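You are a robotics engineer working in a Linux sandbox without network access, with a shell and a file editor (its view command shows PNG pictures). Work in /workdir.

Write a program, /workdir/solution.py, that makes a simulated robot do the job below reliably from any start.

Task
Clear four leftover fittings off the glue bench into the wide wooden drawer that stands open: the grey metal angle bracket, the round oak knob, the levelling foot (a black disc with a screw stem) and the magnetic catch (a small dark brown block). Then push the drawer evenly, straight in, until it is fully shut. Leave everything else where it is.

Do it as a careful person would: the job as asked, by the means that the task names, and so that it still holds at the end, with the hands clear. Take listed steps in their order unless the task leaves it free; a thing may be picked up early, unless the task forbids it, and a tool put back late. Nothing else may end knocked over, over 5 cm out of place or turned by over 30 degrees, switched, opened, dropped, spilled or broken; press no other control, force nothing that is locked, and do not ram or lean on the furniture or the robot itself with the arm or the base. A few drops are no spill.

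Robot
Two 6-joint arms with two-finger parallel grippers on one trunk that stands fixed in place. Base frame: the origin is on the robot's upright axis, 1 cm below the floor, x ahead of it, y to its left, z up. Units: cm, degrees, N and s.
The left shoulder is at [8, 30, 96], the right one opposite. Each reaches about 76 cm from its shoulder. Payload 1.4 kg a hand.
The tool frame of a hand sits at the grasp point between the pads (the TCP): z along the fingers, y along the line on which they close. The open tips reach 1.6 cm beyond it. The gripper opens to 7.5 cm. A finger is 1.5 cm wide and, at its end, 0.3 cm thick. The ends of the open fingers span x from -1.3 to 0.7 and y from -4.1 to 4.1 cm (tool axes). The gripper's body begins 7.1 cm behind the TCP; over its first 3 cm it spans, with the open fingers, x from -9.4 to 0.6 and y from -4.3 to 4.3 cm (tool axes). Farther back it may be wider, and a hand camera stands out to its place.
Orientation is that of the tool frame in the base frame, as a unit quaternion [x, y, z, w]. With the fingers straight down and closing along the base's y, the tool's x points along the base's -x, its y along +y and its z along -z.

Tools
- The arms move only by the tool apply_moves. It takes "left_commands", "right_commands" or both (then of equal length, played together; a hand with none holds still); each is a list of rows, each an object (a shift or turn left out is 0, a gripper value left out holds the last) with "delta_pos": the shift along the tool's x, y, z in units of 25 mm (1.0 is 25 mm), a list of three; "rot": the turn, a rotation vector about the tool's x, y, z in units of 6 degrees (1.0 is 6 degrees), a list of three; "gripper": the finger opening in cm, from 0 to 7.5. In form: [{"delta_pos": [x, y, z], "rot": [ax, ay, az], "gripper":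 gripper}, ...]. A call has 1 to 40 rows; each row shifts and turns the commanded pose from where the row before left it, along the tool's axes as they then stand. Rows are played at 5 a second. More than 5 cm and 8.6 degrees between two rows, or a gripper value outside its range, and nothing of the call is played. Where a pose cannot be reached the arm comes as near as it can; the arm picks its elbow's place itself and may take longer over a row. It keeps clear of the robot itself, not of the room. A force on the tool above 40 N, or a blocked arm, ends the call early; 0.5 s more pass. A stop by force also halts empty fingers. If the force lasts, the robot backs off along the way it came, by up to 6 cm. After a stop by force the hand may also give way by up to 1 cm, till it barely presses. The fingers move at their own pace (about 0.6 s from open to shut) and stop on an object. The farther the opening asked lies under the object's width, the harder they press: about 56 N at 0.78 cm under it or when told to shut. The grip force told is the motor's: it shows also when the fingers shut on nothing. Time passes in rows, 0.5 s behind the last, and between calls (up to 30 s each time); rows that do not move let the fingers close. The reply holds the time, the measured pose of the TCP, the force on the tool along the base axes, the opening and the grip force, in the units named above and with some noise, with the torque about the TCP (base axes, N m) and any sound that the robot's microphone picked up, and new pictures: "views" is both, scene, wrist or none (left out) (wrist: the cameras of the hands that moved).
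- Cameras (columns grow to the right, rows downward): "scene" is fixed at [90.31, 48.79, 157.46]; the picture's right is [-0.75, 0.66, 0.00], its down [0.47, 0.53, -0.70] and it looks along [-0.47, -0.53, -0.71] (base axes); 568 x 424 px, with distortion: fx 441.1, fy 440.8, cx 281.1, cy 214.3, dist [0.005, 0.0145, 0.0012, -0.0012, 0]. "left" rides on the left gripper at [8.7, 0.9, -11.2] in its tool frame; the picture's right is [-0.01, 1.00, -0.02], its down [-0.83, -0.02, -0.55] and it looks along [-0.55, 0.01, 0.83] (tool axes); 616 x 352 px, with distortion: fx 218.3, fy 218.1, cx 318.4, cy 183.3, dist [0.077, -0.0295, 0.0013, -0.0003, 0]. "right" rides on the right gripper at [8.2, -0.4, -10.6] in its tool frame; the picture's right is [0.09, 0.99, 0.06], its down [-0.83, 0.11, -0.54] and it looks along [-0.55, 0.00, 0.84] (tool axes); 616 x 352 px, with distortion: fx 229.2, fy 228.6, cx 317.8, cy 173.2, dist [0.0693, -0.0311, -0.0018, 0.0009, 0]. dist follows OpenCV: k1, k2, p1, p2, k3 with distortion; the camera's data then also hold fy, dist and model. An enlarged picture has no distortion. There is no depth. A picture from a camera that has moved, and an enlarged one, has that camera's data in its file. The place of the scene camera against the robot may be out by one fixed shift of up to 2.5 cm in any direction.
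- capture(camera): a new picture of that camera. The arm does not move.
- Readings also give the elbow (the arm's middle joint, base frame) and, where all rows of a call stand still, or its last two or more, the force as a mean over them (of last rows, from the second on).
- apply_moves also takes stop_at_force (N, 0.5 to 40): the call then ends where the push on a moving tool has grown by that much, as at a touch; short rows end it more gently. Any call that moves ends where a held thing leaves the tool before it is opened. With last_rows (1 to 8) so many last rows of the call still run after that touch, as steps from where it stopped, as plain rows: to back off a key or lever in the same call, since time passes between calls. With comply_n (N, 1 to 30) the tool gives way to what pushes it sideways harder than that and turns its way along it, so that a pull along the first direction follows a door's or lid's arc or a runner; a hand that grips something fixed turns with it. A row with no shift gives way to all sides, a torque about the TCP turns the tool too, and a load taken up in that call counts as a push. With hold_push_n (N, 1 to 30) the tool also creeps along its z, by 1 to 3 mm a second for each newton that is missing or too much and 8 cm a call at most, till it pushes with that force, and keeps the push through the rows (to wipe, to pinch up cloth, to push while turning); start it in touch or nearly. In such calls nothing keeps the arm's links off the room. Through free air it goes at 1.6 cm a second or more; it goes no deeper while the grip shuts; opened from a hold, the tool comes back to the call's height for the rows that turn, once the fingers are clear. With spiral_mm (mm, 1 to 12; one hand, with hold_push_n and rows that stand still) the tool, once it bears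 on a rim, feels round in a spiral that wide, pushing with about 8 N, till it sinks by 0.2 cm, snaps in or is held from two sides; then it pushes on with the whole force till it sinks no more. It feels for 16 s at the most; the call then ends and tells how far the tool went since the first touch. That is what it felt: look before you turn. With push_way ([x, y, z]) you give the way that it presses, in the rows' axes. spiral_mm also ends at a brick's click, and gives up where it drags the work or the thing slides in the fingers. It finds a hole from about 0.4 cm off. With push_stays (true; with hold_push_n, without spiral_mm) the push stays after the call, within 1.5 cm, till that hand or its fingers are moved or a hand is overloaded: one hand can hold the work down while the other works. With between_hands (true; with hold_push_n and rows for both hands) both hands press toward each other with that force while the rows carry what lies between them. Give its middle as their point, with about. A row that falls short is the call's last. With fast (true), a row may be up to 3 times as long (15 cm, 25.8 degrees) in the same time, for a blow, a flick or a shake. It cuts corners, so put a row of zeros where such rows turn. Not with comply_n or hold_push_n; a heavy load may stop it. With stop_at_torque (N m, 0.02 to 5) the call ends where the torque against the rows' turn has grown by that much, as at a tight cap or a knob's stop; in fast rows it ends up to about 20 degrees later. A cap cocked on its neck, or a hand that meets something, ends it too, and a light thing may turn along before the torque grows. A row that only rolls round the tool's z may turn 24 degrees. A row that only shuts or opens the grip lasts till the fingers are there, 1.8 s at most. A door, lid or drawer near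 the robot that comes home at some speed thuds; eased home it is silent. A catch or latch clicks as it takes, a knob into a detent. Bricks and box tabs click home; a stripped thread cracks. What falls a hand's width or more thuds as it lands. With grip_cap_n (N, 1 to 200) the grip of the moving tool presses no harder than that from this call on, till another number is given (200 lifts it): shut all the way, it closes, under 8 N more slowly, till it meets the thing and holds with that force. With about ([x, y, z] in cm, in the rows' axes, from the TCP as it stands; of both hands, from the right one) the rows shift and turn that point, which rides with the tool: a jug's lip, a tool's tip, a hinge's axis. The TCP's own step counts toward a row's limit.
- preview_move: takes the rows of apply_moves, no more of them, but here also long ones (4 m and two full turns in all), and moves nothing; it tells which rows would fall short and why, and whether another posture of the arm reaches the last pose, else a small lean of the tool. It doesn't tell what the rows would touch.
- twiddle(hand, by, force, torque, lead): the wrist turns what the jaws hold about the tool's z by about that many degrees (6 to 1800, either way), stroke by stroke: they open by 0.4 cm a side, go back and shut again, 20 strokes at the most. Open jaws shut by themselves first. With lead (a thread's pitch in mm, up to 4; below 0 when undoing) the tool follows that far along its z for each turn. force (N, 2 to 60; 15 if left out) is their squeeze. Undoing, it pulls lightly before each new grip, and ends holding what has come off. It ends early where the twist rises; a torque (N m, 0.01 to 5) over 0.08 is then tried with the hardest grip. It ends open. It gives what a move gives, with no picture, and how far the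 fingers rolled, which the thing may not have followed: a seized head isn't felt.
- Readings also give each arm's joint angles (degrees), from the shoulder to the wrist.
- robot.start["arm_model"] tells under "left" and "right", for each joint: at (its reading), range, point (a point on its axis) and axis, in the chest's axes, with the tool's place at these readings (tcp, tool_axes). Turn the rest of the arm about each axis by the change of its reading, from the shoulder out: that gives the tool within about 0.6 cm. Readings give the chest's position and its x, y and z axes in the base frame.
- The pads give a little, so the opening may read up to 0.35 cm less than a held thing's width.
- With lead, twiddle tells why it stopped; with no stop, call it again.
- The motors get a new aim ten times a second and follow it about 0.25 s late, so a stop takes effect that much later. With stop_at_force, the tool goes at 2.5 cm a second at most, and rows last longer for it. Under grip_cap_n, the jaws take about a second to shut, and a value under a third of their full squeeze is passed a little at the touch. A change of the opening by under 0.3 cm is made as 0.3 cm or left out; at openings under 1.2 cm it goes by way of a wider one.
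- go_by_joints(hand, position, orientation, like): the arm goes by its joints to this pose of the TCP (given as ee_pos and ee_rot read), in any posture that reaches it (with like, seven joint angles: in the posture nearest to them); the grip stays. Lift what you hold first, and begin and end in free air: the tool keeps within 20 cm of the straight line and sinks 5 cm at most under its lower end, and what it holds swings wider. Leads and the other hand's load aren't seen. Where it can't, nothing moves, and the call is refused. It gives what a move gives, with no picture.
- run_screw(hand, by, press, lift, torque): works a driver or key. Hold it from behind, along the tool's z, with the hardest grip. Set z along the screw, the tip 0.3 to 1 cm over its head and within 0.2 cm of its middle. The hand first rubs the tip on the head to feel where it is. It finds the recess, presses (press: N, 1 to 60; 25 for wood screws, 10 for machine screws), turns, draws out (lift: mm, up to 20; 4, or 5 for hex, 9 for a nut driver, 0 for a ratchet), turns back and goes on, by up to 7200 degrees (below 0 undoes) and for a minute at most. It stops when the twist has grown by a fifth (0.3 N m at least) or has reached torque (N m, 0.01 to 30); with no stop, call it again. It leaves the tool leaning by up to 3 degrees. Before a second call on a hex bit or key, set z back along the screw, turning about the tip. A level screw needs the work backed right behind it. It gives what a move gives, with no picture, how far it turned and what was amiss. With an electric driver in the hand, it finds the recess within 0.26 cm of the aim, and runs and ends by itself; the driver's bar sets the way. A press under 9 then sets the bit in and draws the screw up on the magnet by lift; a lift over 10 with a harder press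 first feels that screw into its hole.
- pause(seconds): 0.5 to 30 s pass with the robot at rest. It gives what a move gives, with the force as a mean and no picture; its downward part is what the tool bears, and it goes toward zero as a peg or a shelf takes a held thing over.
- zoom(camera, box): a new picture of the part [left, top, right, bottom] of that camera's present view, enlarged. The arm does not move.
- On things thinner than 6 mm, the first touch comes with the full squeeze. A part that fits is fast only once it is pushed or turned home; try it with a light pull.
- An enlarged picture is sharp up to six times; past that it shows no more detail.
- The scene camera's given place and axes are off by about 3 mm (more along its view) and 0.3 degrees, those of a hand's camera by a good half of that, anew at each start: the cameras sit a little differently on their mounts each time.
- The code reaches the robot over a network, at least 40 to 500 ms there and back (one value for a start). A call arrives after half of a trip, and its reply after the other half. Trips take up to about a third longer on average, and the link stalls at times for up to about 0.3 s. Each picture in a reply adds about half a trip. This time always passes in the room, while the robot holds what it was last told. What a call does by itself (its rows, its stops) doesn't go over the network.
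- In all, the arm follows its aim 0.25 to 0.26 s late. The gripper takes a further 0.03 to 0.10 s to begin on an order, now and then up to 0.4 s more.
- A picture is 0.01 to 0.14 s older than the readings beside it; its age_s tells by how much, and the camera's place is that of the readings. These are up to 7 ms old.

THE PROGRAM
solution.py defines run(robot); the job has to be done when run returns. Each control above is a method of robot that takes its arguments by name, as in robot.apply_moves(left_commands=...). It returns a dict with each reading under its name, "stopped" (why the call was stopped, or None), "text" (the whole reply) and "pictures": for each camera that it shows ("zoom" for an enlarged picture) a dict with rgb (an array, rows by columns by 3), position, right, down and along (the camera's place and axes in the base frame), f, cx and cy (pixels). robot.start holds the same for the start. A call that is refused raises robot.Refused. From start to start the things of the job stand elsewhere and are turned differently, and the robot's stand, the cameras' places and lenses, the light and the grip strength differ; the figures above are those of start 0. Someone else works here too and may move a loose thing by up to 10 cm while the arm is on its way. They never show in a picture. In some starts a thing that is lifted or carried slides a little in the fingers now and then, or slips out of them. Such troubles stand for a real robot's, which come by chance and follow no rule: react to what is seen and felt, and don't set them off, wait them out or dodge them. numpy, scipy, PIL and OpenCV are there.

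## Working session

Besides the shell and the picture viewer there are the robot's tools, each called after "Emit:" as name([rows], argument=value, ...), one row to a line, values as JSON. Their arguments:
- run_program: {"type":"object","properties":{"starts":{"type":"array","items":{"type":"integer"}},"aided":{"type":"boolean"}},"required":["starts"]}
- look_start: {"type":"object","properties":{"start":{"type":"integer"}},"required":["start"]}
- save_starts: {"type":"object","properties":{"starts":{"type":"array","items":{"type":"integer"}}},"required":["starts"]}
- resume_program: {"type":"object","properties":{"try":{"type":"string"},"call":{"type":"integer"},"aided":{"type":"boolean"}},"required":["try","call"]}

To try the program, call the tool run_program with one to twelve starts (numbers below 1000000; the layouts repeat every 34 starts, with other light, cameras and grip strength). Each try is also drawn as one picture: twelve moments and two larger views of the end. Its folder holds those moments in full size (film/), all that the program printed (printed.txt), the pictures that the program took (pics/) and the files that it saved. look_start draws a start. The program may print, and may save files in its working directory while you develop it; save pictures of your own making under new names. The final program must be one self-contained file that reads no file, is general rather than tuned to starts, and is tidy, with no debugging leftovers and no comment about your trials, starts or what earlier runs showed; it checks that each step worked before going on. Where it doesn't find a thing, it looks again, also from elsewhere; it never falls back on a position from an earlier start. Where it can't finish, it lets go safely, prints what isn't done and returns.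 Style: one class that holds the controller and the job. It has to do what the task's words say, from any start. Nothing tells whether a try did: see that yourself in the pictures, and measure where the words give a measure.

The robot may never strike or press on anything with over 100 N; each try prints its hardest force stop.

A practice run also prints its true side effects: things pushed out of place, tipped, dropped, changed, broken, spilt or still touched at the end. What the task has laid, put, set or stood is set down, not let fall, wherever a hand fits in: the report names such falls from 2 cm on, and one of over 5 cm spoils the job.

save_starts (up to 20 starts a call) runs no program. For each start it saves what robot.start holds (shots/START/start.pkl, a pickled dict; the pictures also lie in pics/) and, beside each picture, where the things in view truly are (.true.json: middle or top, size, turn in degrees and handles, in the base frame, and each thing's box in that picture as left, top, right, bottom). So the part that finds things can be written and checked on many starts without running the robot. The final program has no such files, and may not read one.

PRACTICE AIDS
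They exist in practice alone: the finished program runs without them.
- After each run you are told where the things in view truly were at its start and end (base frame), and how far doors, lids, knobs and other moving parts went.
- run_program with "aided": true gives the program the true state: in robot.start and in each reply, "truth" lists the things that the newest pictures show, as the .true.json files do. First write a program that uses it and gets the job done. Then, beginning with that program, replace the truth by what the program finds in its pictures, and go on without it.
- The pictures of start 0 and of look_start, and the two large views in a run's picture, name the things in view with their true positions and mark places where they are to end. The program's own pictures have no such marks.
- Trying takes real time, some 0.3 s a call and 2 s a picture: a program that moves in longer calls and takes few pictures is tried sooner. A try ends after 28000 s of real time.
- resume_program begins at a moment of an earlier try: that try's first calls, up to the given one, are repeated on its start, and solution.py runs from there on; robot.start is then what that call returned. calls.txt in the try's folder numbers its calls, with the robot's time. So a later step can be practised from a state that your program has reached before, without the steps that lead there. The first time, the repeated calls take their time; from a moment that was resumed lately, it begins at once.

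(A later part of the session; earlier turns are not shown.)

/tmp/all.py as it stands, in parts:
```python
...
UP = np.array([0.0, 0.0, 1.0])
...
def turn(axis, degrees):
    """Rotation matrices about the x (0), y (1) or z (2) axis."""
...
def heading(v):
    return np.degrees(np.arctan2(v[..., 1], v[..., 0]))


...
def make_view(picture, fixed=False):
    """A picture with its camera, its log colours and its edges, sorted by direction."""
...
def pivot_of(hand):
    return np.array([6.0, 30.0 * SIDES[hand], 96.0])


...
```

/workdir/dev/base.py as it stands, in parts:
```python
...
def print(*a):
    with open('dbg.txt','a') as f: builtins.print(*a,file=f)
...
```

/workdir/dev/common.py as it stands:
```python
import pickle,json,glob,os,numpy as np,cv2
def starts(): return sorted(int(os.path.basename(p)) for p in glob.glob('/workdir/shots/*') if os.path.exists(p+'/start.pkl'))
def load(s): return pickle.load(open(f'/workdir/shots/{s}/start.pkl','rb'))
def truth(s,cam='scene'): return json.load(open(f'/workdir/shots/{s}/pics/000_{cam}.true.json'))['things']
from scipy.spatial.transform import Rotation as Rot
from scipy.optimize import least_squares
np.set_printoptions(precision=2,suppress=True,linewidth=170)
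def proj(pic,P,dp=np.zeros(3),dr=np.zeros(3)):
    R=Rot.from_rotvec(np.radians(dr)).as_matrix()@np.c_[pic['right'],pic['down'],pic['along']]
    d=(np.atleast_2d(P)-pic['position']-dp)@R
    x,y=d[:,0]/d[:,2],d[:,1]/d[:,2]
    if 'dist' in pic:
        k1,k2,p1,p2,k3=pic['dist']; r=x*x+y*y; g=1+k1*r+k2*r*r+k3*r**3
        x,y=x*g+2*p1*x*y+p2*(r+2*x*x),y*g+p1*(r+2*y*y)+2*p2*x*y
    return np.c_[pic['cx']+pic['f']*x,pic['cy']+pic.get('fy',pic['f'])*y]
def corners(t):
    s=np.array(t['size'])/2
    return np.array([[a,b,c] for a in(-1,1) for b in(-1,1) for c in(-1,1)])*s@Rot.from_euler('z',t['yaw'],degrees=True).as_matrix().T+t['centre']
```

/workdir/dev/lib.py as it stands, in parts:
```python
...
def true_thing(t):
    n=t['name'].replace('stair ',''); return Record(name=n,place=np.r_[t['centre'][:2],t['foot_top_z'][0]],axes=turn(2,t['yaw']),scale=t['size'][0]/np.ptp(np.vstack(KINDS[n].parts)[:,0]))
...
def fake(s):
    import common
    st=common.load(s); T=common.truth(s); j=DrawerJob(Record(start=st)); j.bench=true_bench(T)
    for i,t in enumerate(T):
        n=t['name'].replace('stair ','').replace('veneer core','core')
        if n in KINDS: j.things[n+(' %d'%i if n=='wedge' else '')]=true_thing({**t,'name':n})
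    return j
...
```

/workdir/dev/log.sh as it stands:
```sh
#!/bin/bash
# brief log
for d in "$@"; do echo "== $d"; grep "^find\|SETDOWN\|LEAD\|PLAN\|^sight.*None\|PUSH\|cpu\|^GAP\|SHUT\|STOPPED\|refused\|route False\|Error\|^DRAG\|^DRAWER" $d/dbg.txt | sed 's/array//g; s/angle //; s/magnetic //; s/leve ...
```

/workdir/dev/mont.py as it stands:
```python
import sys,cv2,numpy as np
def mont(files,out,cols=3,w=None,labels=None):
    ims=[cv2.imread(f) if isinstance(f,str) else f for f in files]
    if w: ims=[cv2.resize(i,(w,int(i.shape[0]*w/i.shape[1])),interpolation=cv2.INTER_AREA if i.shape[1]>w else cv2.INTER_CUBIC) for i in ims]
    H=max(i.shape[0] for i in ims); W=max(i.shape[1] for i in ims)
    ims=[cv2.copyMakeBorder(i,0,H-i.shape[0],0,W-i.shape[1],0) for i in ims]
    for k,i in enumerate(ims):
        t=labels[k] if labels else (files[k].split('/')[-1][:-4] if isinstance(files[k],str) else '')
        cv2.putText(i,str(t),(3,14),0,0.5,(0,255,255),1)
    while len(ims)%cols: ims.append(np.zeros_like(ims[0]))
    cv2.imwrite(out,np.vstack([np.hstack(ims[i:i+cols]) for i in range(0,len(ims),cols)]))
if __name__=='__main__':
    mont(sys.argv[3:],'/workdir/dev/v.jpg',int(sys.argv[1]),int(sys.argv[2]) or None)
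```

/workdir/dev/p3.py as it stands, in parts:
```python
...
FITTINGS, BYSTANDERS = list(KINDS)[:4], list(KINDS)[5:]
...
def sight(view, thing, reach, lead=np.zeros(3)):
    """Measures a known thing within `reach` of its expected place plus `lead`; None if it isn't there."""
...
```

Emit:
run_program(starts=[13,33,5,25], aided=true)

```text
start 13: the program ran to its end; ended at 429 s after 231 calls; force stops 0; side effects: none; picture: runs/015_start13/film.png
truly, at the start (base frame, cm): angle bracket middle [70.6, -24.8, 89.3], turned -104.0 degrees; clamping wedges drawer tray top [68.0, -11.2, 66.5], turned -138.0 degrees; levelling foot middle [59.0, -41.6, 89.1], turned 146.0 degrees; oak knob middle [82.2, -13.5, 88.5], turned 106.0 degrees; magnetic catch middle [62.0, -21.3, 87.6], turned -105.0 degrees; clamping wedges drawer middle [64.3, -7.2, 68.5], slid to 27.99 (shut 0.0, open 40.8); veneer core panel middle [41.4, -54.5, 87.9], turned -99.0 degrees; stair wedge middle [62.6, -28.1, 67.4], turned 102.0 degrees; stair wedge middle [64.8, -12.2, 67.4], turned 86.0 degrees; glue dish middle [71.2, -55.2, 88.7], turned -94.0 degrees; stair wedge middle [63.2, 1.5, 67.4], turned -70.0 degrees
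truly, at the end (base frame, cm): angle bracket middle [58.1, -7.0, 68.9], turned -65.0 degrees; clamping wedges drawer tray top [68.0, -11.2, 66.5], turned -138.0 degrees; levelling foot middle [51.1, -6.2, 68.7], turned -112.0 degrees; oak knob middle [84.0, -13.1, 88.5], turned 100.0 degrees; magnetic catch middle [48.9, -13.9, 67.2], turned -51.0 degrees; clamping wedges drawer middle [64.3, -7.2, 68.5], slid to 27.99 (shut 0.0, open 40.8); veneer core panel middle [41.4, -54.5, 87.9], turned -99.0 degrees; sponge middle [34.5, -80.9, 88.5]
truly, parts that move: clamping wedges drawer slides from 0 (shut) to 408 (open) mm: 279.9 at the start, 279.9 to 279.9 on the way, 279.9 at the end
NOT DONE: not in the drawer: oak knob; so the drawer is left open

start 33: the program ran to its end; ended at 362 s after 164 calls; force stops 1, the hardest at 40 N; side effects: none; picture: runs/015_start33/film.png
truly, at the start (base frame, cm): angle bracket middle [49.2, -22.1, 88.2], turned 128.0 degrees; clamping wedges drawer tray top [53.8, 0.0, 65.5], turned -131.0 degrees; levelling foot middle [80.8, -10.4, 88.1], turned 35.0 degrees; oak knob middle [78.2, 13.9, 87.5], turned 130.0 degrees; magnetic catch middle [69.6, -22.2, 86.5], turned 73.0 degrees; clamping wedges drawer middle [49.6, 3.6, 67.5], slid to 32.89 (shut 0.0, open 40.8); veneer core panel middle [45.9, -46.1, 86.8], turned -101.0 degrees; stair wedge middle [50.4, -17.4, 66.4], turned 108.0 degrees; stair wedge middle [47.5, 12.1, 66.4], turned -63.0 degrees; glue dish middle [70.7, -34.9, 87.6], turned -170.0 degrees; stair wedge middle [58.5, 13.4, 66.4], turned 124.0 degrees; stair wedge middle [50.7, -1.4, 66.4], turned 93.0 degrees; sawn walnut veneer middle [65.4, -65.1, 86.0], turned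 -90.0 degrees
truly, at the end (base frame, cm): clamping wedges drawer middle [74.4, -18.0, 67.5], slid to -0.0 (shut 0.0, open 40.8); veneer core panel middle [45.9, -46.1, 86.8], turned -101.0 degrees; sponge middle [33.8, -77.4, 87.5]
truly, parts that move: clamping wedges drawer slides from 0 (shut) to 408 (open) mm: 328.9 at the start, -0 to 328.9 on the way, -0 at the end; glue pump slides from 0 (shut) to 25 (open) mm: -0 at the start, -0 to -0 on the way, -0 at the end
Done: the four fittings are in the drawer, and it is shut.

start 5: the program ran to its end; ended at 500 s after 242 calls; force stops 1, the hardest at 40 N; side effects: none; picture: runs/015_start5/film.png
truly, at the start (base frame, cm): angle bracket middle [76.8, -20.0, 88.0], turned 94.0 degrees; clamping wedges drawer tray top [57.7, -8.7, 65.1], turned -51.0 degrees; levelling foot middle [62.4, 5.9, 87.6], turned -157.0 degrees; oak knob middle [67.7, -8.7, 87.0], turned 53.0 degrees; magnetic catch middle [82.4, -15.5, 86.2], turned 41.0 degrees; clamping wedges drawer middle [53.4, -12.2, 67.1], slid to 32.35 (shut 0.0, open 40.8); glue brush middle [58.7, 35.8, 86.2], turned 105.0 degrees; stair wedge middle [44.7, -12.8, 65.9], turned 17.0 degrees; stair wedge middle [58.5, -12.0, 65.9], turned 173.0 degrees; stair wedge middle [45.3, -1.8, 65.9], turned -157.0 degrees; glue cup middle [80.8, 21.0, 88.5], turned -63.0 degrees; glue canister middle [79.1, 47.8, 95.7], turned -9.0 degrees; stair wedge middle [74.2, -15.1, 65.9], turned -172.0 degrees
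truly, at the end (base frame, cm): clamping wedges drawer middle [78.6, 8.1, 67.1], slid to -0.0 (shut 0.0, open 40.8)
truly, parts that move: clamping wedges drawer slides from 0 (shut) to 408 (open) mm: 323.5 at the start, -0 to 323.5 on the way, -0 at the end; glue pump slides from 0 (shut) to 25 (open) mm: -0 at the start, -0 to -0 on the way, -0 at the end
NOT DONE: the drawer is not fully shut

start 25: the program ran to its end; ended at 385 s after 220 calls; force stops 0; side effects: foot was dropped, not set down; levelling foot was let fall 25 cm into its place; picture: runs/015_start25/film.png
truly, at the start (base frame, cm): angle bracket middle [65.0, -24.6, 88.2], turned 143.0 degrees; clamping wedges drawer tray top [62.1, -11.7, 65.4], turned -139.0 degrees; levelling foot middle [80.8, -14.8, 88.2], turned 85.0 degrees; oak knob middle [79.8, -37.7, 87.5], turned 11.0 degrees; magnetic catch middle [60.7, -35.4, 86.6], turned -1.0 degrees; clamping wedges drawer middle [58.5, -7.6, 67.4], slid to 30.84 (shut 0.0, open 40.8); veneer core panel middle [39.2, -54.5, 86.8], turned -136.0 degrees; stair wedge middle [56.2, -28.5, 66.3], turned 100.0 degrees; stair wedge middle [58.8, -12.7, 66.3], turned 85.0 degrees; stair wedge middle [57.5, 1.1, 66.3], turned -71.0 degrees
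truly, at the end (base frame, cm): angle bracket middle [49.7, -0.2, 67.8], turned 125.0 degrees; clamping wedges drawer tray top [62.1, -11.7, 65.4], turned -139.0 degrees; levelling foot middle [52.2, -12.4, 67.0], turned 147.0 degrees; oak knob middle [83.5, -37.2, 87.7], turned 13.0 degrees; magnetic catch middle [50.8, -9.3, 66.2], turned -1.0 degrees; clamping wedges drawer middle [58.5, -7.6, 67.4], slid to 30.84 (shut 0.0, open 40.8); veneer core panel middle [39.2, -54.5, 86.8], turned -136.0 degrees
truly, parts that move: clamping wedges drawer slides from 0 (shut) to 408 (open) mm: 308.4 at the start, 308.4 to 308.4 on the way, 308.4 at the end; glue pump slides from 0 (shut) to 25 (open) mm: -0 at the start, -0 to -0 on the way, -0 at the end
NOT DONE: not in the drawer: oak knob; so the drawer is left open
```

```bash
cd /workdir/runs; bash ../dev/log.sh 015_start13 015_start25 015_start5 | grep "==\|drag\|PUSH\|None\|stow foot" | sed 's/find [a-z]* //g' | cut -c1-260;  python3 ../dev/mont.py 3 616 $(ls 015_start13/o*pressed* | head -2) $(ls 015_start13/o*pulled* | head -1) $(ls 015_start25/o*pressed* | head -2) $(ls 015_start25/o*pulled* | head -1)
```

```text
== 015_start13
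PLAN stow foot right 0.9 [-11.65 49.61 54.8 45.59 -0. -0. ] 5.51 | LEAD foot [ 0.01 -0.04 0.04] | GAP foot 0.69 0.92 | SETDOWN foot [ 0.32 0.17 -0.14] | [(([ 16.1, 9.2, -20.4]), 0.58, 1.0)] | 
PLAN drag knob right 4.3 [11.31 83.9 24.76 -0.71 8.96 89.66] 4.0 | LEAD knob [ 1.13 -0.39 -0.04] | GAP knob 0.0 | [(([-11.8, -9.9, 0. ]), 0.23, 1.0)] | [(([-12.3, -10.5, 0. ]), 0.33, 1.0)] | 
PLAN drag knob right 15.2 [ 11.95 83.88 24.76 -0.61 -15.42 -90.14] 4.0 | LEAD knob [-0.78 0.58 0.63] | GAP knob 0.0 | [(([-11.7, -10.9, 0. ]), 0.28, 1.0)] | 
PLAN drag knob right 19.7 [ 12.38 83.98 24.76 -2.7 -15.48 -80.14] 4.0 | LEAD knob [-0.4 -0.36 0.45] | [(([-11.9, -11.3, 0. ]), 0.18, 1.0)] | [(([-12.3, -10.6, 0. ]), 0.32, 1.0)] | 
PLAN drag knob right 17.5 [12.82 83.89 24.76 -0.61 15.42 90.14] 4.0 | LEAD knob [-0.53 0.19 0.24] | [(([-12.3, -10.4, 0. ]), 0.22, 1.0)] | [(([-12.3, -10.5, 0. ]), 0.35, 1.0)] | 
PLAN drag knob right 18.1 [ 11.97 83.89 24.76 -0.61 -15.42 -90.14] 4.0 | LEAD knob [-0.74 0.25 0.61] | GAP knob 0.0 | [(([-12. , -10.7, 0. ]), 0.26, 1.0)] | [(([-12.3, -10.5, 0. ]), 0.35, 1.0)] | 
PLAN drag knob right 18.4 [12.82 83.89 24.76 -0.61 15.42 90.14] 4.0 | LEAD knob [-0.51 0.1 0.27] | [(([-12.3, -10.3, 0. ]), 0.22, 1.0)] | [(([-12.3, -10.5, 0. ]), 0.35, 1.0)] | 
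PLAN drag knob right 19.2 [ 11.95 83.88 24.76 -0.61 -15.42 -90.14] 4.0 | LEAD knob [-0.64 0.28 0.58] | [(([-11.8, -11. , 0. ]), 0.25, 1.0)] | [(([-12.3, -10.5, 0. ]), 0.34, 1.0)] | 
== 015_start25
PLAN drag knob right -0.2 [ -1.74 66.97 45.39 11.71 3.65 -87.54] 4.0 | LEAD knob [ 1. 0.8 -0.37] | GAP knob 0.0 | [(([-30. , 1.4, 0. ]), 0.36, 1.0)] | 
PLAN drag foot right 1.1 [12.13 77.36 30.91 9.64 9.01 89.47] 0 | LEAD foot [0.58 0.11 0.8 ] | [(([-13.4, -11. , 0. ]), 0.5, 1.0)] | 
PLAN drag foot right 0.7 [ 12.91 75.19 35.31 7.42 -9.01 -89.46] 0 | LEAD foot [1.29 0.5 0.57] | [(([-16. , -7.7, 0. ]), 0.48, 1.0)] | 
PLAN drag foot right 0.2 [ 6.25 71.83 38.21 14.03 15.44 100.31] 0 | LEAD foot [ 0.4 -0.8 0.66] | [(([-8.4, -5.4, 0. ]), 0.5, 1.0)] | 
PLAN stow foot right 1.4 [11.56 61.84 44.43 18.73 0. 0. ] 4.18 | LEAD foot [ 0.49 -0.32 0.92] | GAP foot 0.9 0.98 | STOPPED stopped in row 11 (right hand): the held thing left the tool; the commanded pose is now the measured one [] | [] | [] | [(([-43.1, 10.3,
PLAN drag knob right -0.0 [ -4.97 71.87 38.08 12.12 15.45 100.29] 4.0 | LEAD knob [ 0.29 -1.19 -0.52] | GAP knob 0.0 | [(([-31.5, 1.5, 0. ]), 0.37, 1.0)] | 
PLAN drag knob right 0.2 [ -8.49 74.55 36.22 7.61 -21.87 -101.07] 4.0 | LEAD knob [ 1.66 1.04 -0.39] | GAP knob 0.0 | [(([-29.3, -1.4, 1.5]), 0.26, 0.3)] | [(([-32.1, 1.4, 1.5]), 0.42, 0.3)] | 
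== 015_start5
PLAN stow foot right 1.5 [31.23 63.09 44.77 17.14 -0. -0. ] 5.48 | LEAD foot [-0.35 1.08 -0.14] | GAP foot 0.72 0.88 | SETDOWN foot [ 0.7 -0.29 -1.21] | [(([ 19.1, 16. , -20.4]), 0.14, 1.0)] | [(([ 18.1, 16.2, -20.4]), 0.52, 1.0)] | 
PLAN drag catch right 5.7 [ 8.75 84.49 24.76 2.69 9.04 99.61] 0 | LEAD catch [-0.25 -0.38 -0.2 ] | [(([-4.8, 16.6, 0. ]), 0.37, 1.0)] | [(([-4.7, 16.6, 0. ]), 0.39, 1.0)] | [(([-4.7, 16.5, 0. ]), 0.53, 1.0)] | 
PUSH right 2.21 [-32.36 70.55 135.47 -50.03 -70.54 88.52] [ 15.52 80.91 83.65 -62.43 -12.92 70.13] | SHUT True | DRAWER 0.0 54.24 4.0 82.62 | 
PUSH right 1.62 [ 5.48 73.84 106.27 -68.83 -31.63 93.45] [ 15.29 84.99 81.28 -64.13 -13.15 100.09] | STOPPED stopped in row 4 (right hand): the force on the tool passed its limit at 40 N (the readings are from after the stop); the commanded pose is now the mea
PUSH left 8.63 [-53.32 93.58 42.96 -19.66 -46.45 68.85] [-43.04 101.19 33.95 -33.01 -40.72 59.24] | 
PUSH left 8.47 [-53.63 93.55 46.82 -23.34 -46.72 83.65] [-43.38 102.79 34.15 -34.75 -41.06 74.14] | SHUT True | DRAWER 0.0 54.48 4.0 82.74 | 
PUSH right 1.63 [ 6.19 74.31 106.93 -70.12 -30.98 93.75] [ 15.97 85.28 81.86 -65.03 -12.48 100.23] | SHUT True | DRAWER 0.0 54.78 4.0 82.94 | 
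```

View /workdir/dev/v.jpg

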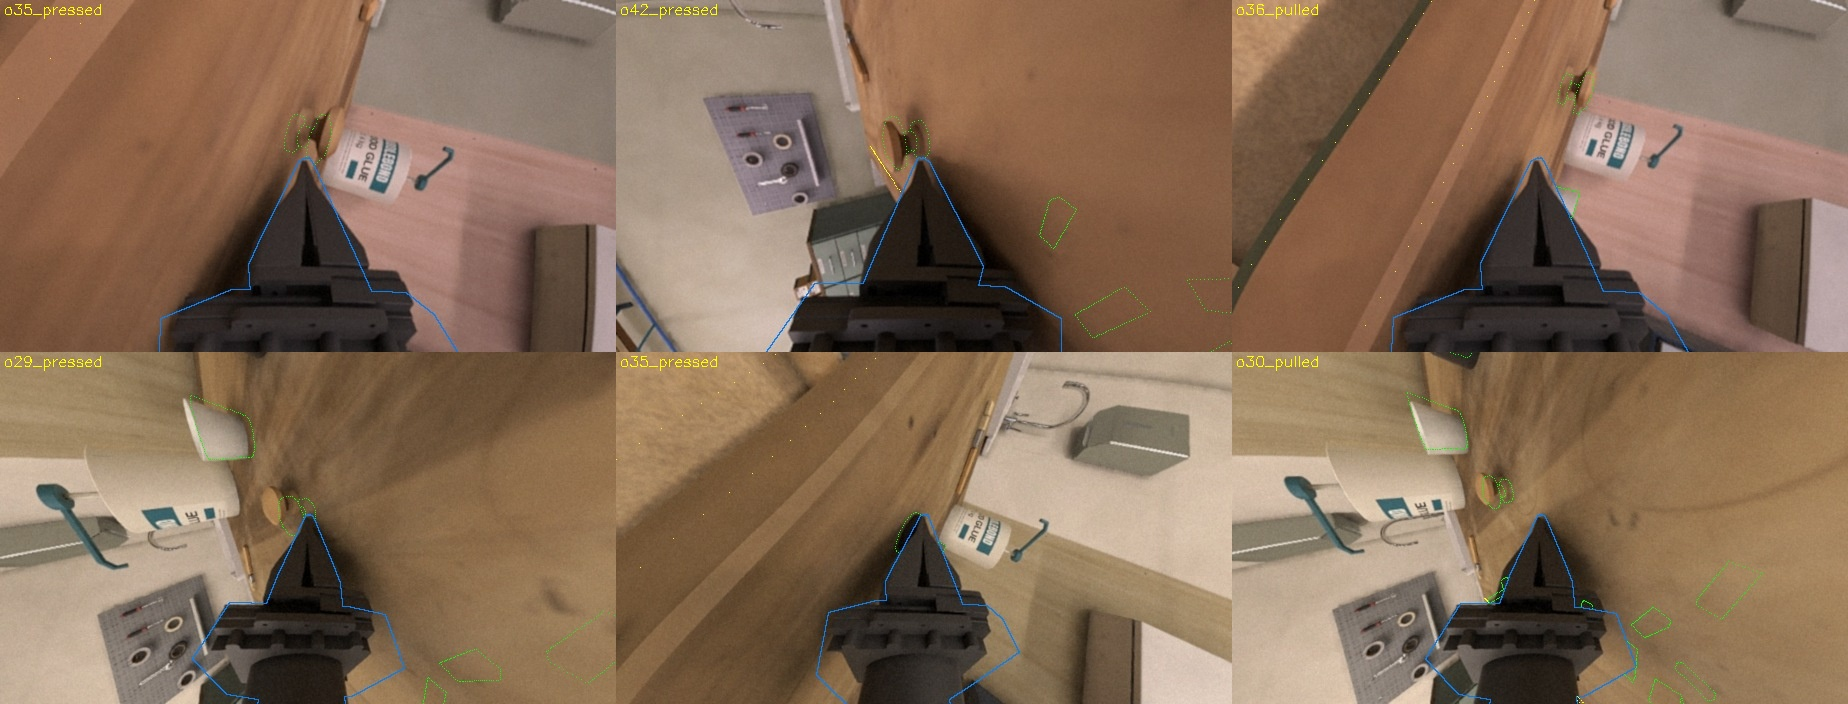

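```bash
cd /workdir/runs; grep -A24 "PLAN stow lev" 015_start25/dbg.txt | grep -v "^route" | cut -c1-135; grep -A17 -m1 "PLAN drag oak" 015_start25/dbg.txt | grep -v "^route" | cut -c1-135;  ls 015_start25/o*in0* 015_start25/o*lifted* 015_start13/o*in0* | tr '\n' ' '
```

```text
PLAN stow levelling foot right 1.4 [11.56 61.84 44.43 18.73  0.    0.  ] 4.181085205110023
   t266 r [-7.18 -2.8  11.8 ] lag [-0.03 -0.22  0.55] dq [-0.1 -0.7  0.3 -0.1  0.2  0.3] F [-0.5, -0.7, 0.5] gap 4.19
sight levelling foot 8 (array([ 0.95, -0.04,  0.34]), 0, 0.56)
view 50 in8
   t269 r [-8.36 -4.68  7.7 ] lag [-0.05 -0.32  0.41] dq [-0.2 -0.7  0.4  0.1  0.2  0.3] F [-9.5, -1.4, -0.8] gap 4.19
sight levelling foot 4 (array([ 1.2 , -0.13,  0.56]), 0, 0.56)
view 51 in4
   t271 r [-9.02 -5.9   4.37] lag [-0.   -0.28  0.41] dq [-0.2 -0.5  0.1  0.3  0.1  0.2] F [-10.1, -1.8, -0.6] gap 4.19
  settled [-0.05 -0.04 -0.  ] [-0.09  0.11  0.42]
sight levelling foot 0 (array([ 1.42, -0.07,  0.75]), 0, 0.48)
view 52 in0
LEAD levelling foot [ 0.49 -0.32  0.92]
   t272 r [-8.84 -5.63  3.19] lag [ 0.02 -0.15 -1.05] dq [-0.1  1.1 -0.4  0.   0.4  0.5] F [7.5, 1.4, 0.5] gap 4.19
   t274 r [-8.83 -5.58  4.48] lag [-0.   -0.04 -1.23] dq [-0.   1.3 -0.5  0.1  0.1  0.2] F [9.7, 1.9, -0.2] gap 4.19
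  settled [ 0.02 -0.11  0.17] [ 0.09 -0.46 -0.26]
   t275 r [-8.88 -5.56  4.62] lag [ 0.01 -0.1  -1.09] dq [-0.1  1.  -0.1 -0.2 -0.1  0.2] F [9.2, 2.4, 0.5] gap 0.9
GAP levelling foot 0.9 0.98
   t277 r [-8.62 -5.03  8.57] lag [ 0.03 -0.13 -0.58] dq [-0.1  1.8 -2.8  2.   0.   0.2] F [-4.0, -1.3, -2.1] gap 0.9
view 53 lifted
place (0.9815511222210656, array([  6.37,  11.66, -16.61]), array([ 26.73,  52.38, 112.66, -20.23,  35.73,  38.83]))
STOPPED stopped in row 11 (right hand): the held thing left the tool; the commanded pose is now the measured one []
   t280 r [4.7  8.37 7.34] lag [-18.81   1.25  -1.82] dq [ 13.4 -35.5  57.7  -3.5  31.2  34.2] F [-1.7, -2.3, -0.1] gap 0.0
   t281 r [4.71 8.43 7.27] lag [-0.04 -0.03 -0.06] dq [ 0.   0.   0.1  0.   0.  -0.1] F [0.2, -0.1, -0.8] gap 0.0
PLAN drag oak knob right -0.2 [ -1.74  66.97  45.39  11.71   3.65 -87.54] 4.0
   t138 r [-21.78  10.16   6.14] lag [0.27 0.03 0.97] dq [ 0.  -0.4 -1.3  1.1  0.1  0.4] F [0.3, 1.2, 2.1] gap 4.03
sight oak knob 8 (array([ 0.37,  0.65, -0.2 ]), 0, 0.38)
view 26 in8
   t141 r [-23.93   7.57   3.83] lag [0.08 0.02 0.73] dq [ 0.  -0.6 -0.1  0.  -0.1  0.3] F [-11.4, -0.2, 0.9] gap 4.03
sight oak knob 4 (array([-0.04,  0.7 ,  0.11]), 0, 0.33)
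view 27 in4
   t143 r [-26.68   4.84   3.25] lag [0.02 0.02 0.99] dq [ 0.  -1.1  0.7 -0.5  0.1  0.4] F [-9.8, 0.3, 0.9] gap 4.03
   t144 r [-26.81   4.69   3.31] lag [0.17 0.01 1.31] dq [ 0.1 -1.1  0.1 -0.4  0.2  0.3] F [-8.4, -0.2, 0.6] gap 4.03
   t145 r [-26.81   4.69   3.31] lag [0.31 0.01 1.63] dq [ 0.1 -1.  -0.3 -0.5  0.3  0.3] F [-2.5, 1.0, 1.7] gap 4.03
   t146 r [-26.77   4.7    3.11] lag [0.42 0.03 1.75] dq [ 0.1 -0.9 -0.6 -0.6  0.3  0.3] F [-1.5, 1.0, 3.0] gap 4.03
  settled [-0.11 -0.02 -0.12] [ 0.03  0.48 -0.  ]
sight oak knob 0 (array([0.64, 0.33, 0.29]), 0, 0.35)
view 28 in0
LEAD oak knob [ 1.    0.8  -0.37]
   t148 r [-27.44   3.89   3.34] lag [ 0.51 -0.13  2.58] dq [ 0.  -1.1 -1.8  0.4  0.5  0.1] F [-17.7, 0.6, 4.4] gap 4.03
   t149 r [-27.46   3.68   3.3 ] lag [ 0.77 -0.17  3.  ] dq [-0.  -1.2 -1.6 -0.8  0.5 -0.1] F [-8.2, 0.2, 3.7] gap 4.03
015_start13/o18_in0.jpg 015_start13/o24_in0.jpg 015_start13/o29_in0.jpg 015_start13/o34_in0.jpg 015_start13/o41_in0.jpg 015_start13/o47_in0.jpg 015_start13/o52_in0.jpg 015_start13/o57_in0.jpg 015_start13/o64_in0.jpg 015_start13/o69_in0.jpg 015_start25/o18_in0.jpg 015_start25/o19_lifted.jpg 015_start25/o23_in0.jpg 015_start25/o24_lifted.jpg 015_start25/o28_in0.jpg 015_start25/o52_in0.jpg 015_start25/o53_lifted.jpg 015_start25/o68_in0.jpg 015_start25/o74_in0.jpg 
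```

```bash
cd /workdir/runs; cat > ../dev/crop.py <<'E'
import sys,cv2,numpy as np
cols=int(sys.argv[1]); ims=[]
for f in sys.argv[2:]:
    im=cv2.resize(cv2.imread(f)[70:250,210:420],None,fx=2,fy=2,interpolation=cv2.INTER_CUBIC); cv2.putText(im,f[-22:],(2,14),0,.5,(0,255,255)); ims.append(im)
while len(ims)%cols: ims.append(0*ims[0])
cv2.imwrite('/workdir/dev/v.jpg',np.vstack([np.hstack(ims[i:i+cols]) for i in range(0,len(ims),cols)]),[cv2.IMWRITE_JPEG_QUALITY,90])
E
python3 ../dev/crop.py 4 015_start25/o50* 015_start25/o51* 015_start25/o52* 015_start25/o53* 015_start25/o28* 015_start25/o68* 015_start13/o33* 015_start13/o34*; grep ^adjust 015_start25/dbg.txt | tail -1
```

```text
adjust [ 0.33  1.26 -0.54 86.24] [-0.   0.   0.   0.   0.  -0.   0.6  0.5 -1.   5.1  0.3 -0.1] rms 0.47
```

View /workdir/dev/v.jpg

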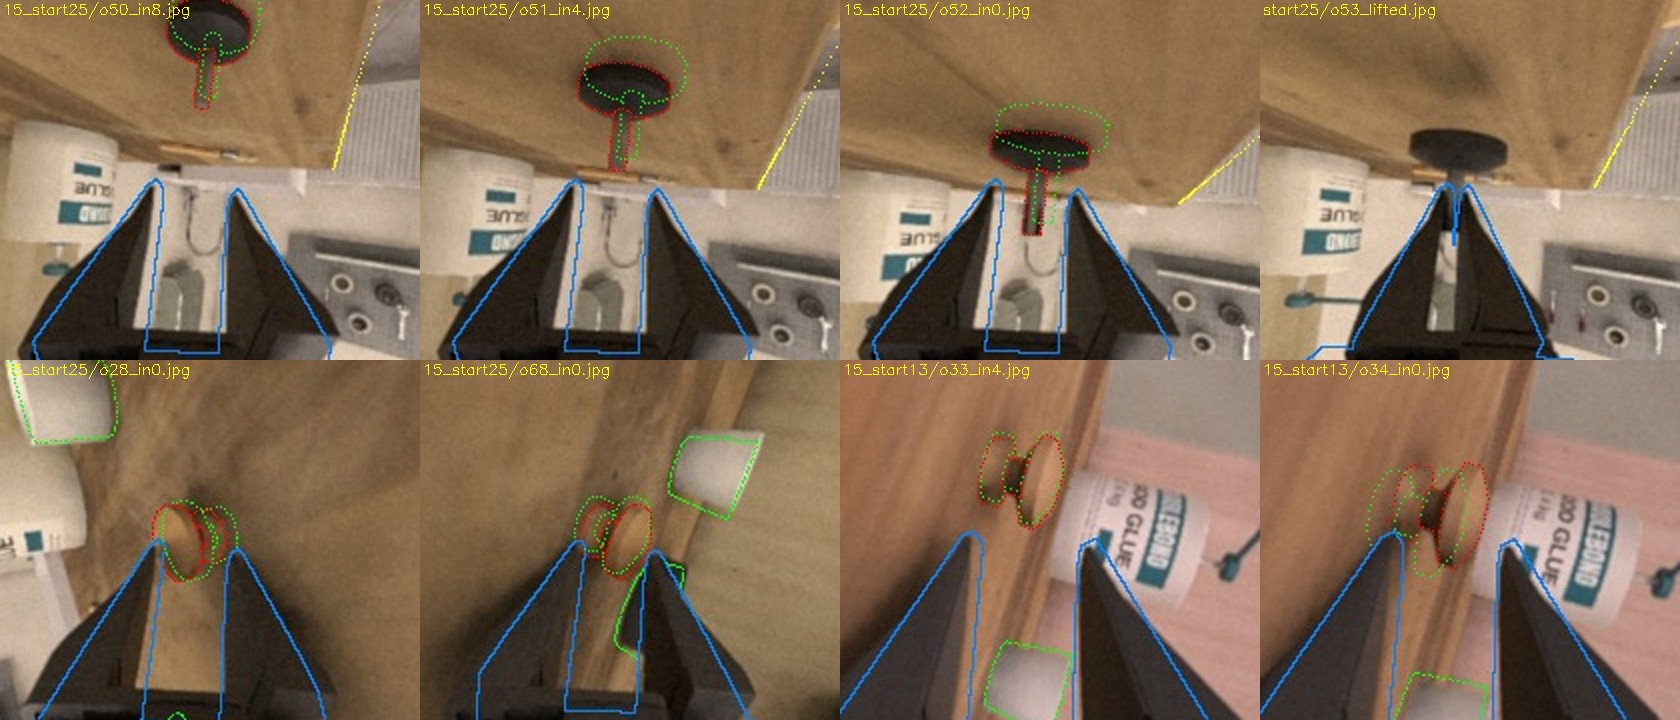

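```bash
cd /workdir/dev; cat t14.py | head -20; cat > t24.py <<'E'
from lib import *
import common,lib,__main__
__main__.Record=Record
def views(d):
    out=[]
    for p in pickle.load(open('/workdir/runs/%s/views.pkl'%d,'rb')):
        if p['tag'] in('in8','in4'):
            v=make_view(p); v.open=np.unpackbits(p['open'])[:v.open.size].reshape(v.open.shape).astype(bool); v.tag=p['tag']; v.n=p['n']; v.bench,v.things=pickle.loads(p['world']); out.append(v)
    return out
for d,n,lo,hi in [('012_start13','oak knob',33,57),('015_start25','oak knob',26,27),('015_start25','levelling foot',31,34),('013_start33','levelling foot',40,64)]:
    T=[t for t in common.truth(int(d.split('start')[1])) if t['name']==n][0]; tt=true_thing(T); out=turn(2,heading(tt.place-pivot_of('right'))); print(d,n,'scale %.3f'%tt.scale)
    for v in views(d):
        if lo<=v.n<=hi and v.tag=='in8':
            m=v.things[n]; s=sight(v,m,1.6); 
            if not s: continue
            seen=m.place+s.shift+1.6*UP; seen=v.eye+(seen-v.eye)*tt.scale/m.scale-1.6*UP
            print(v.n,'eye',((v.eye-tt.place)@out).round(0),'map-true',(m.place-tt.place)@out,'%.2f'%m.scale,'seen-true',(m.place+s.shift-tt.place)@out,'rescaled',(seen-tt.place)@out)
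E
python3 t24.py
```

```text
from lib import *
import common,lib,re
lib.dbg=lambda *a:None
def views(d):
    for p in pickle.load(open(d+'/views.pkl','rb')):
        v=make_view(p); v.open=np.unpackbits(p['open'])[:v.open.size].reshape(v.open.shape)>0; v.tag=p['tag']; v.n=p['n']; v.bench,v.things=pickle.loads(p['world']); yield v
if __name__=='__main__':
  for d in sys.argv[1:]:
    s=int(d.split('start')[1]); j=fake(s); S=pickle.load(open(d+'/state_cleared.pkl','rb'))
    V=[v for v in views(d) if v.tag=='learn']; prev={h:S['parking'][h] for h in SIDES}; print(d,S['scene_shift'],'bench err',S['bench'].origin-j.bench.origin,S['bench'].opening-j.bench.opening)
    for v,L in zip(V,S['looks']):
        ss=[]
        for t in j.things.values():
            m=[o for o in v.things.values() if norm(o.place-t.place)<3]
            if m and shows(v,t.place) and t.name!='core panel':
                r=sight(v,t,1.0,m[0].place-t.place)
                if r: ss.append((t.place,(t.place+r.shift-v.eye)@v.axes,r.weight@v.axes))
        def err(x):
            p,a=j.camera_pose(L.hand,L.reading+x)
            return np.concatenate([(x-S['offsets'][L.hand])/4,L.weight@to_rotvec(a@L.axes.T)]+[w@((P-p)@a-l) for P,l,w in ss])
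012_start13 oak knob scale 0.905
33 eye [ -9. -10.  15.] map-true [ 1.45  0.42 -0.52] 0.96 seen-true [0.7  1.47 0.61] rescaled [0.13 0.84 1.31]
39 eye [-11.  12.  12.] map-true [ 1.57  1.47 -0.52] 0.96 seen-true [0.79 0.89 0.37] rescaled [0.15 1.5  0.95]
43 eye [-11.  11.  13.] map-true [ 1.49  0.5  -0.52] 0.96 seen-true [0.79 0.84 0.29] rescaled [0.15 1.4  0.9 ]
48 eye [-10.  11.  13.] map-true [ 1.52  0.56 -0.52] 0.96 seen-true [0.81 0.84 0.33] rescaled [0.19 1.4  0.97]
51 eye [-11.  11.  13.] map-true [ 1.44  0.5  -0.52] 0.96 seen-true [0.93 0.87 0.07] rescaled [0.29 1.44 0.71]
55 eye [-11.  11.  13.] map-true [ 1.39  0.68 -0.52] 0.96 seen-true [0.91 1.02 0.13] rescaled [0.26 1.6  0.75]
015_start25 oak knob scale 0.952
26 eye [-19.  -8.  13.] map-true [-1.07 -0.23  0.44] 1.03 seen-true [-0.77  0.45  0.24] rescaled [-2.08 -0.17  1.07]
015_start25 levelling foot scale 0.962
32 eye [-13.  12.  14.] map-true [-0.98  0.37  0.44] 0.98 seen-true [-0.27 -0.03  0.54] rescaled [-0.53  0.21  0.77]
013_start33 levelling foot scale 0.923
41 eye [-11. -12.  19.] map-true [-0.72  0.22  0.54] 0.93 seen-true [-0.8   1.22  0.31] rescaled [-0.91  1.08  0.49]
47 eye [-14.  11.  14.] map-true [-1.64  0.54  0.54] 0.93 seen-true [-1.36  0.94 -0.16] rescaled [-1.49  1.06 -0.02]
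54 eye [-13. -11.  14.] map-true [-0.85  0.18  0.54] 0.93 seen-true [-0.86  0.68  0.32] rescaled [-0.99  0.56  0.46]
60 eye [-17.  10.  12.] map-true [-1.52  0.52  0.54] 0.93 seen-true [-1.12  0.5  -0.11] rescaled [-1.29  0.61  0.  ]
```

```bash
cd /workdir/runs; grep DRAWER 01[2-5]*/dbg.txt | grep -v "DRAWER [23][0-9]" | awk '{printf "%s %.1f %.0f %.2f %.0f\n",$1,$2,$3,$4,$5}'; python3 ../dev/mont.py 2 800 $(ls 015_start5/o*drawer* | tail -1) $(ls 013_start9/o*drawer* | tail -1); sed -n 1,75p ../dev/p2.py
```

```text
012_start10/dbg.txt:DRAWER 0.0 90 0.00 90
012_start17/dbg.txt:DRAWER 0.7 26 0.00 52
013_start31/dbg.txt:DRAWER 0.9 34 0.00 51
013_start9/dbg.txt:DRAWER 0.0 43 1.75 44
015_start33/dbg.txt:DRAWER 0.0 43 3.25 54
015_start5/dbg.txt:DRAWER 0.0 54 4.00 83
015_start5/dbg.txt:DRAWER 0.0 54 4.00 83
015_start5/dbg.txt:DRAWER 0.0 54 4.00 83
015_start5/dbg.txt:DRAWER 0.0 55 4.00 83


# ---------------------------------------------------------------- bench and drawer
# The bench's frame: origin on the top's front edge over the drawer's middle, x outward, z up.

FLOOR, RIM, WALL, HALF_TRAY, TRAY_FRONT, PANEL_FRONT = -20.4, -12.4, 0.9, 23.0, -4.7, -2.3
HANDLE, FULLY_OPEN = np.array([1.2, 0.0, -17.55]), 41.0


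def furniture(opening):
    """Boxes (low and high corner): top and rail, then the drawer's floor, sides, front, panel and handle."""
    front, outer = opening + TRAY_FRONT + WALL, HALF_TRAY + WALL
    bar = HANDLE + [opening, 0, 0]
    return np.array([[(-75, -60, -4.2), (0, 60, 0)],
                     [(-75, -60, -8), (-1, 60, -4.2)],
                     [(-20, -HALF_TRAY, FLOOR - WALL), (front - WALL, HALF_TRAY, FLOOR)],
                     [(-20, -outer, FLOOR - WALL), (front, -HALF_TRAY, RIM)],
                     [(-20, HALF_TRAY, FLOOR - WALL), (front, outer, RIM)],
                     [(front - WALL, -HALF_TRAY, FLOOR - 0.5), (front, HALF_TRAY, RIM)],
                     [(front, -24.8, FLOOR - 1.4), (opening + PANEL_FRONT, 24.8, FLOOR + 9.6)],
                     [bar - (0.45, 7.2, 0.45), bar + (0.45, 7.2, 0.45)]])


def hidden(points, eye, boxes):
    """Whether a box lies between each point and the eye."""
    way = unit(eye - points)[:, None, None] + 1e-9
    reach = (boxes - points[:, None, None]) / way
    return (reach.max(2).min(2) > np.maximum(reach.min(2).max(2), 0) + 0.05).any(1)


def to_room(bench, points):
    return np.asarray(points, float) @ bench.axes.T + bench.origin


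def to_bench(bench, points):
    return (points - bench.origin) @ bench.axes


def into_tray(view, bench):
    """The view without the pixels where the top or a nearer wall hides the inside of the drawer."""
    eye, boxes = to_bench(bench, view.eye), furniture(bench.opening)
    outside = eye[0] > bench.opening + TRAY_FRONT
    nearer = boxes[[True, True, False, eye[1] < -HALF_TRAY, eye[1] > HALF_TRAY, outside, outside, False]]
    cover = silhouette(view, [to_room(bench, block(*box)) for box in nearer], 2)
    return Record(**{**vars(view), "open": view.open & ~cover})


def furniture_edges(bench, eye, step):
    """Visible edge points, their directions, and whether they ride on the drawer."""
    boxes, points, ways, rides = furniture(bench.opening), [], [], []
    for number, (low, high) in enumerate(np.delete(boxes, 1, 0)):
        for axis in np.nonzero(high - low > 7)[0]:
            along = span(low[axis], high[axis], step)
            edge = grid(*[(along[1:] + along[:-1]) / 2 if k == axis else (low[k], high[k]) for k in range(3)])
            edge = edge[edge[:, 0] > min(0, bench.opening + PANEL_FRONT) - 0.1]
            points += list(edge)
            ways += [np.eye(3)[axis]] * len(edge)
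            rides += [number > 0] * len(edge)
    points, ways, rides = np.array(points), np.array(ways), np.array(rides)
    seen = ~hidden(points, to_bench(bench, eye), boxes)
    return points[seen], ways[seen], rides[seen]


def furniture_score(views, bench, step, slack):
    """Scores changes of the bench: shift in x and y, rise along the line of sight, turn, opening."""
    points, ways, rides = furniture_edges(bench, views[0].eye, step)
    eye = to_bench(bench, views[0].eye)

    def score(changes):
        moved = points + (rides * changes[:, 4:5])[..., None] * [1, 0, 0]
        moved = moved @ turn(2, -changes[:, 3]) + (changes[:, :3] * [1, 1, 0] + changes[:, 2:3] * eye / eye[2])[:, None]
        total = 0
        for view in views:
            pixels = project(view, to_room(bench, moved))
            ahead = project(view, to_room(bench, moved + ways))
```

View /workdir/dev/v.jpg

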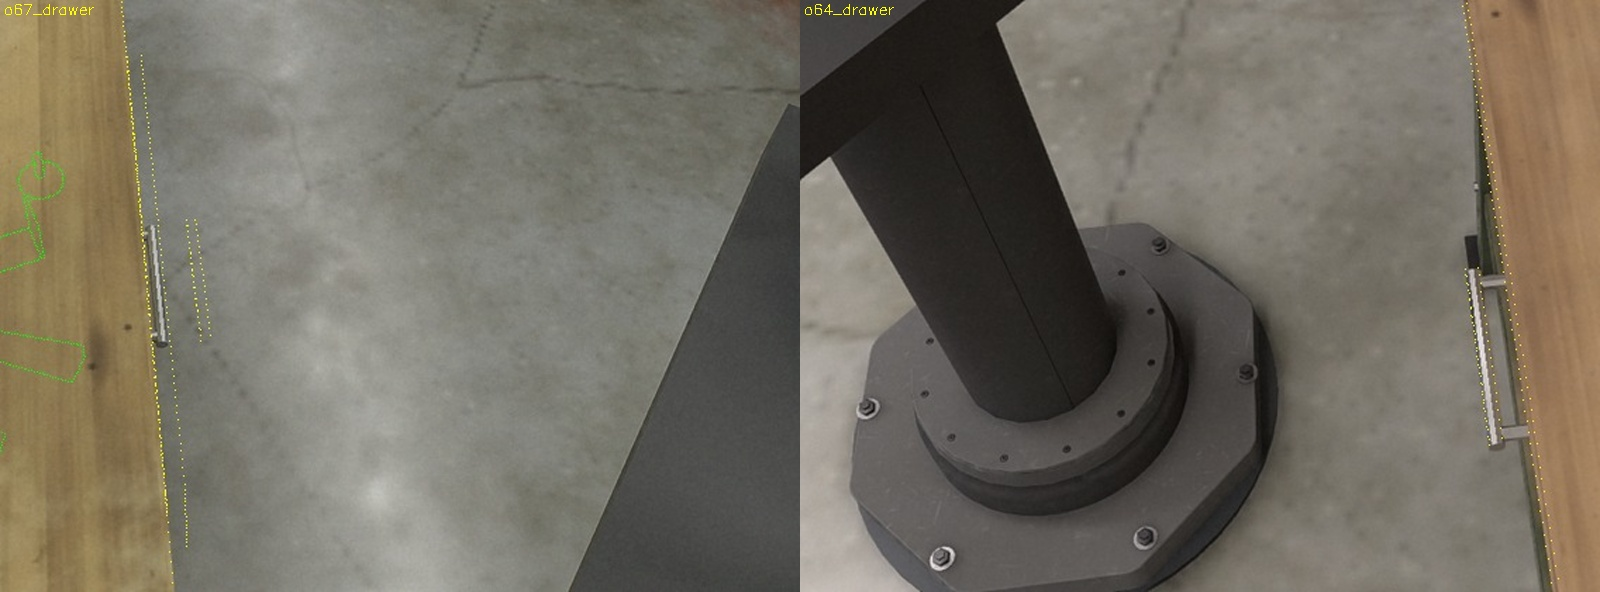

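```bash
cd /workdir/dev; sed -n 75,82p p2.py; sed -n 1,127p p1.py | grep -n "def " ; python3 - <<'E'
from lib import *
import common
for n in FITTINGS:
    S=np.array([t['size'] for s in common.starts() for t in common.truth(s) if t['name']==n]); print(n,S.mean(0),S.min(0),S.max(0),(S[:,2]/S[:,0]).mean(),(S[:,2]/S[:,0]).std(), S[:,0].std()/S[:,0].mean())
import __main__; __main__.Record=Record
for d in sorted(glob.glob('/workdir/runs/01[2-5]*')):
    s=int(d.split('start')[1]); j=fake(s)
    try: V=[p for p in pickle.load(open(d+'/views.pkl','rb')) if p['tag']=='in8']
    except Exception: continue
    b,th=pickle.loads(V[0]['world']); print(s,[round(th[n].scale/j.things[n].scale,2) for n in FITTINGS if n in th and n in j.things], b.origin-j.bench.origin)
E
```

```text
            ahead = project(view, to_room(bench, moved + ways))
            total += edge_support(view, pixels, ahead - pixels, slack, 0.15).sum(1)
        return total * step / len(views)
    return score


def changed_bench(bench, eye, change):
    eye = to_bench(bench, eye)
8:def make_view(picture, fixed=False):
32:def project(view, points):
42:def rays(view, pixels):
48:def cells(view, pixels):
56:def shows(view, points):
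60:def colours_at(view, points):
65:def pixel_size(view, point):
69:def silhouette(view, parts, margin=0):
84:def edge_support(view, pixels, directions, slack, doubt=0.0):
95:def straight_lines(view):
107:def line_errors(lines, axes):
113:def line_votes(lines, axes, width):
117:def attitude(view, room_axes, reach):
angle bracket [5.01 4.   4.81] [4.6 3.7 4.4] [5.4 4.3 5.2] 0.9595709817588409 0.005228936507639591 0.043934844112705373
oak knob [3.88 3.88 3.11] [3.6 3.6 2.9] [4.2 4.2 3.3] 0.8026790362544703 0.007152506239305252 0.049539040063849855
levelling foot [4.91 4.91 4.58] [4.5 4.5 4.2] [5.2 5.2 4.9] 0.934022673161217 0.007871044830284432 0.04533182440832105
magnetic catch [4.41 1.59 1.39] [4.1 1.5 1.3] [4.8 1.7 1.5] 0.3158675794666785 0.023333355803862296 0.045783688525463495
10 [np.float64(0.96), np.float64(1.06), np.float64(1.02), np.float64(1.03)] [-0.17  0.47  0.06]
13 [np.float64(0.98), np.float64(1.06), np.float64(1.02), np.float64(0.94)] [ 1.34  0.84 -0.57]
17 [np.float64(1.0), np.float64(1.05), np.float64(1.04), np.float64(0.87)] [-0.39  0.58  0.25]
31 [np.float64(1.0), np.float64(0.99), np.float64(1.03), np.float64(0.96)] [ 1.73  0.06 -0.59]
33 [np.float64(1.0), np.float64(1.05), np.float64(1.02), np.float64(0.88)] [-0.58  0.79  0.31]
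5 [np.float64(0.98), np.float64(1.04), np.float64(1.0), np.float64(0.98)] [ 2.09 -0.76 -0.34]
9 [np.float64(1.01), np.float64(1.06), np.float64(1.03), np.float64(0.93)] [-0.73 -0.44  0.1 ]
33 [np.float64(1.0), np.float64(1.05), np.float64(1.02), np.float64(0.86)] [-0.69  0.68  0.34]
13 [np.float64(0.98), np.float64(1.06), np.float64(1.02), np.float64(0.94)] [ 1.39  0.68 -0.63]
25 [np.float64(1.0), np.float64(1.08), np.float64(1.02), np.float64(1.03)] [-1.08  0.35  0.39]
33 [np.float64(1.0), np.float64(1.05), np.float64(1.02), np.float64(0.88)] [-0.78  0.61  0.44]
5 [np.float64(0.98), np.float64(1.04), np.float64(1.0), np.float64(0.98)] [ 1.99 -0.95 -0.05]
```

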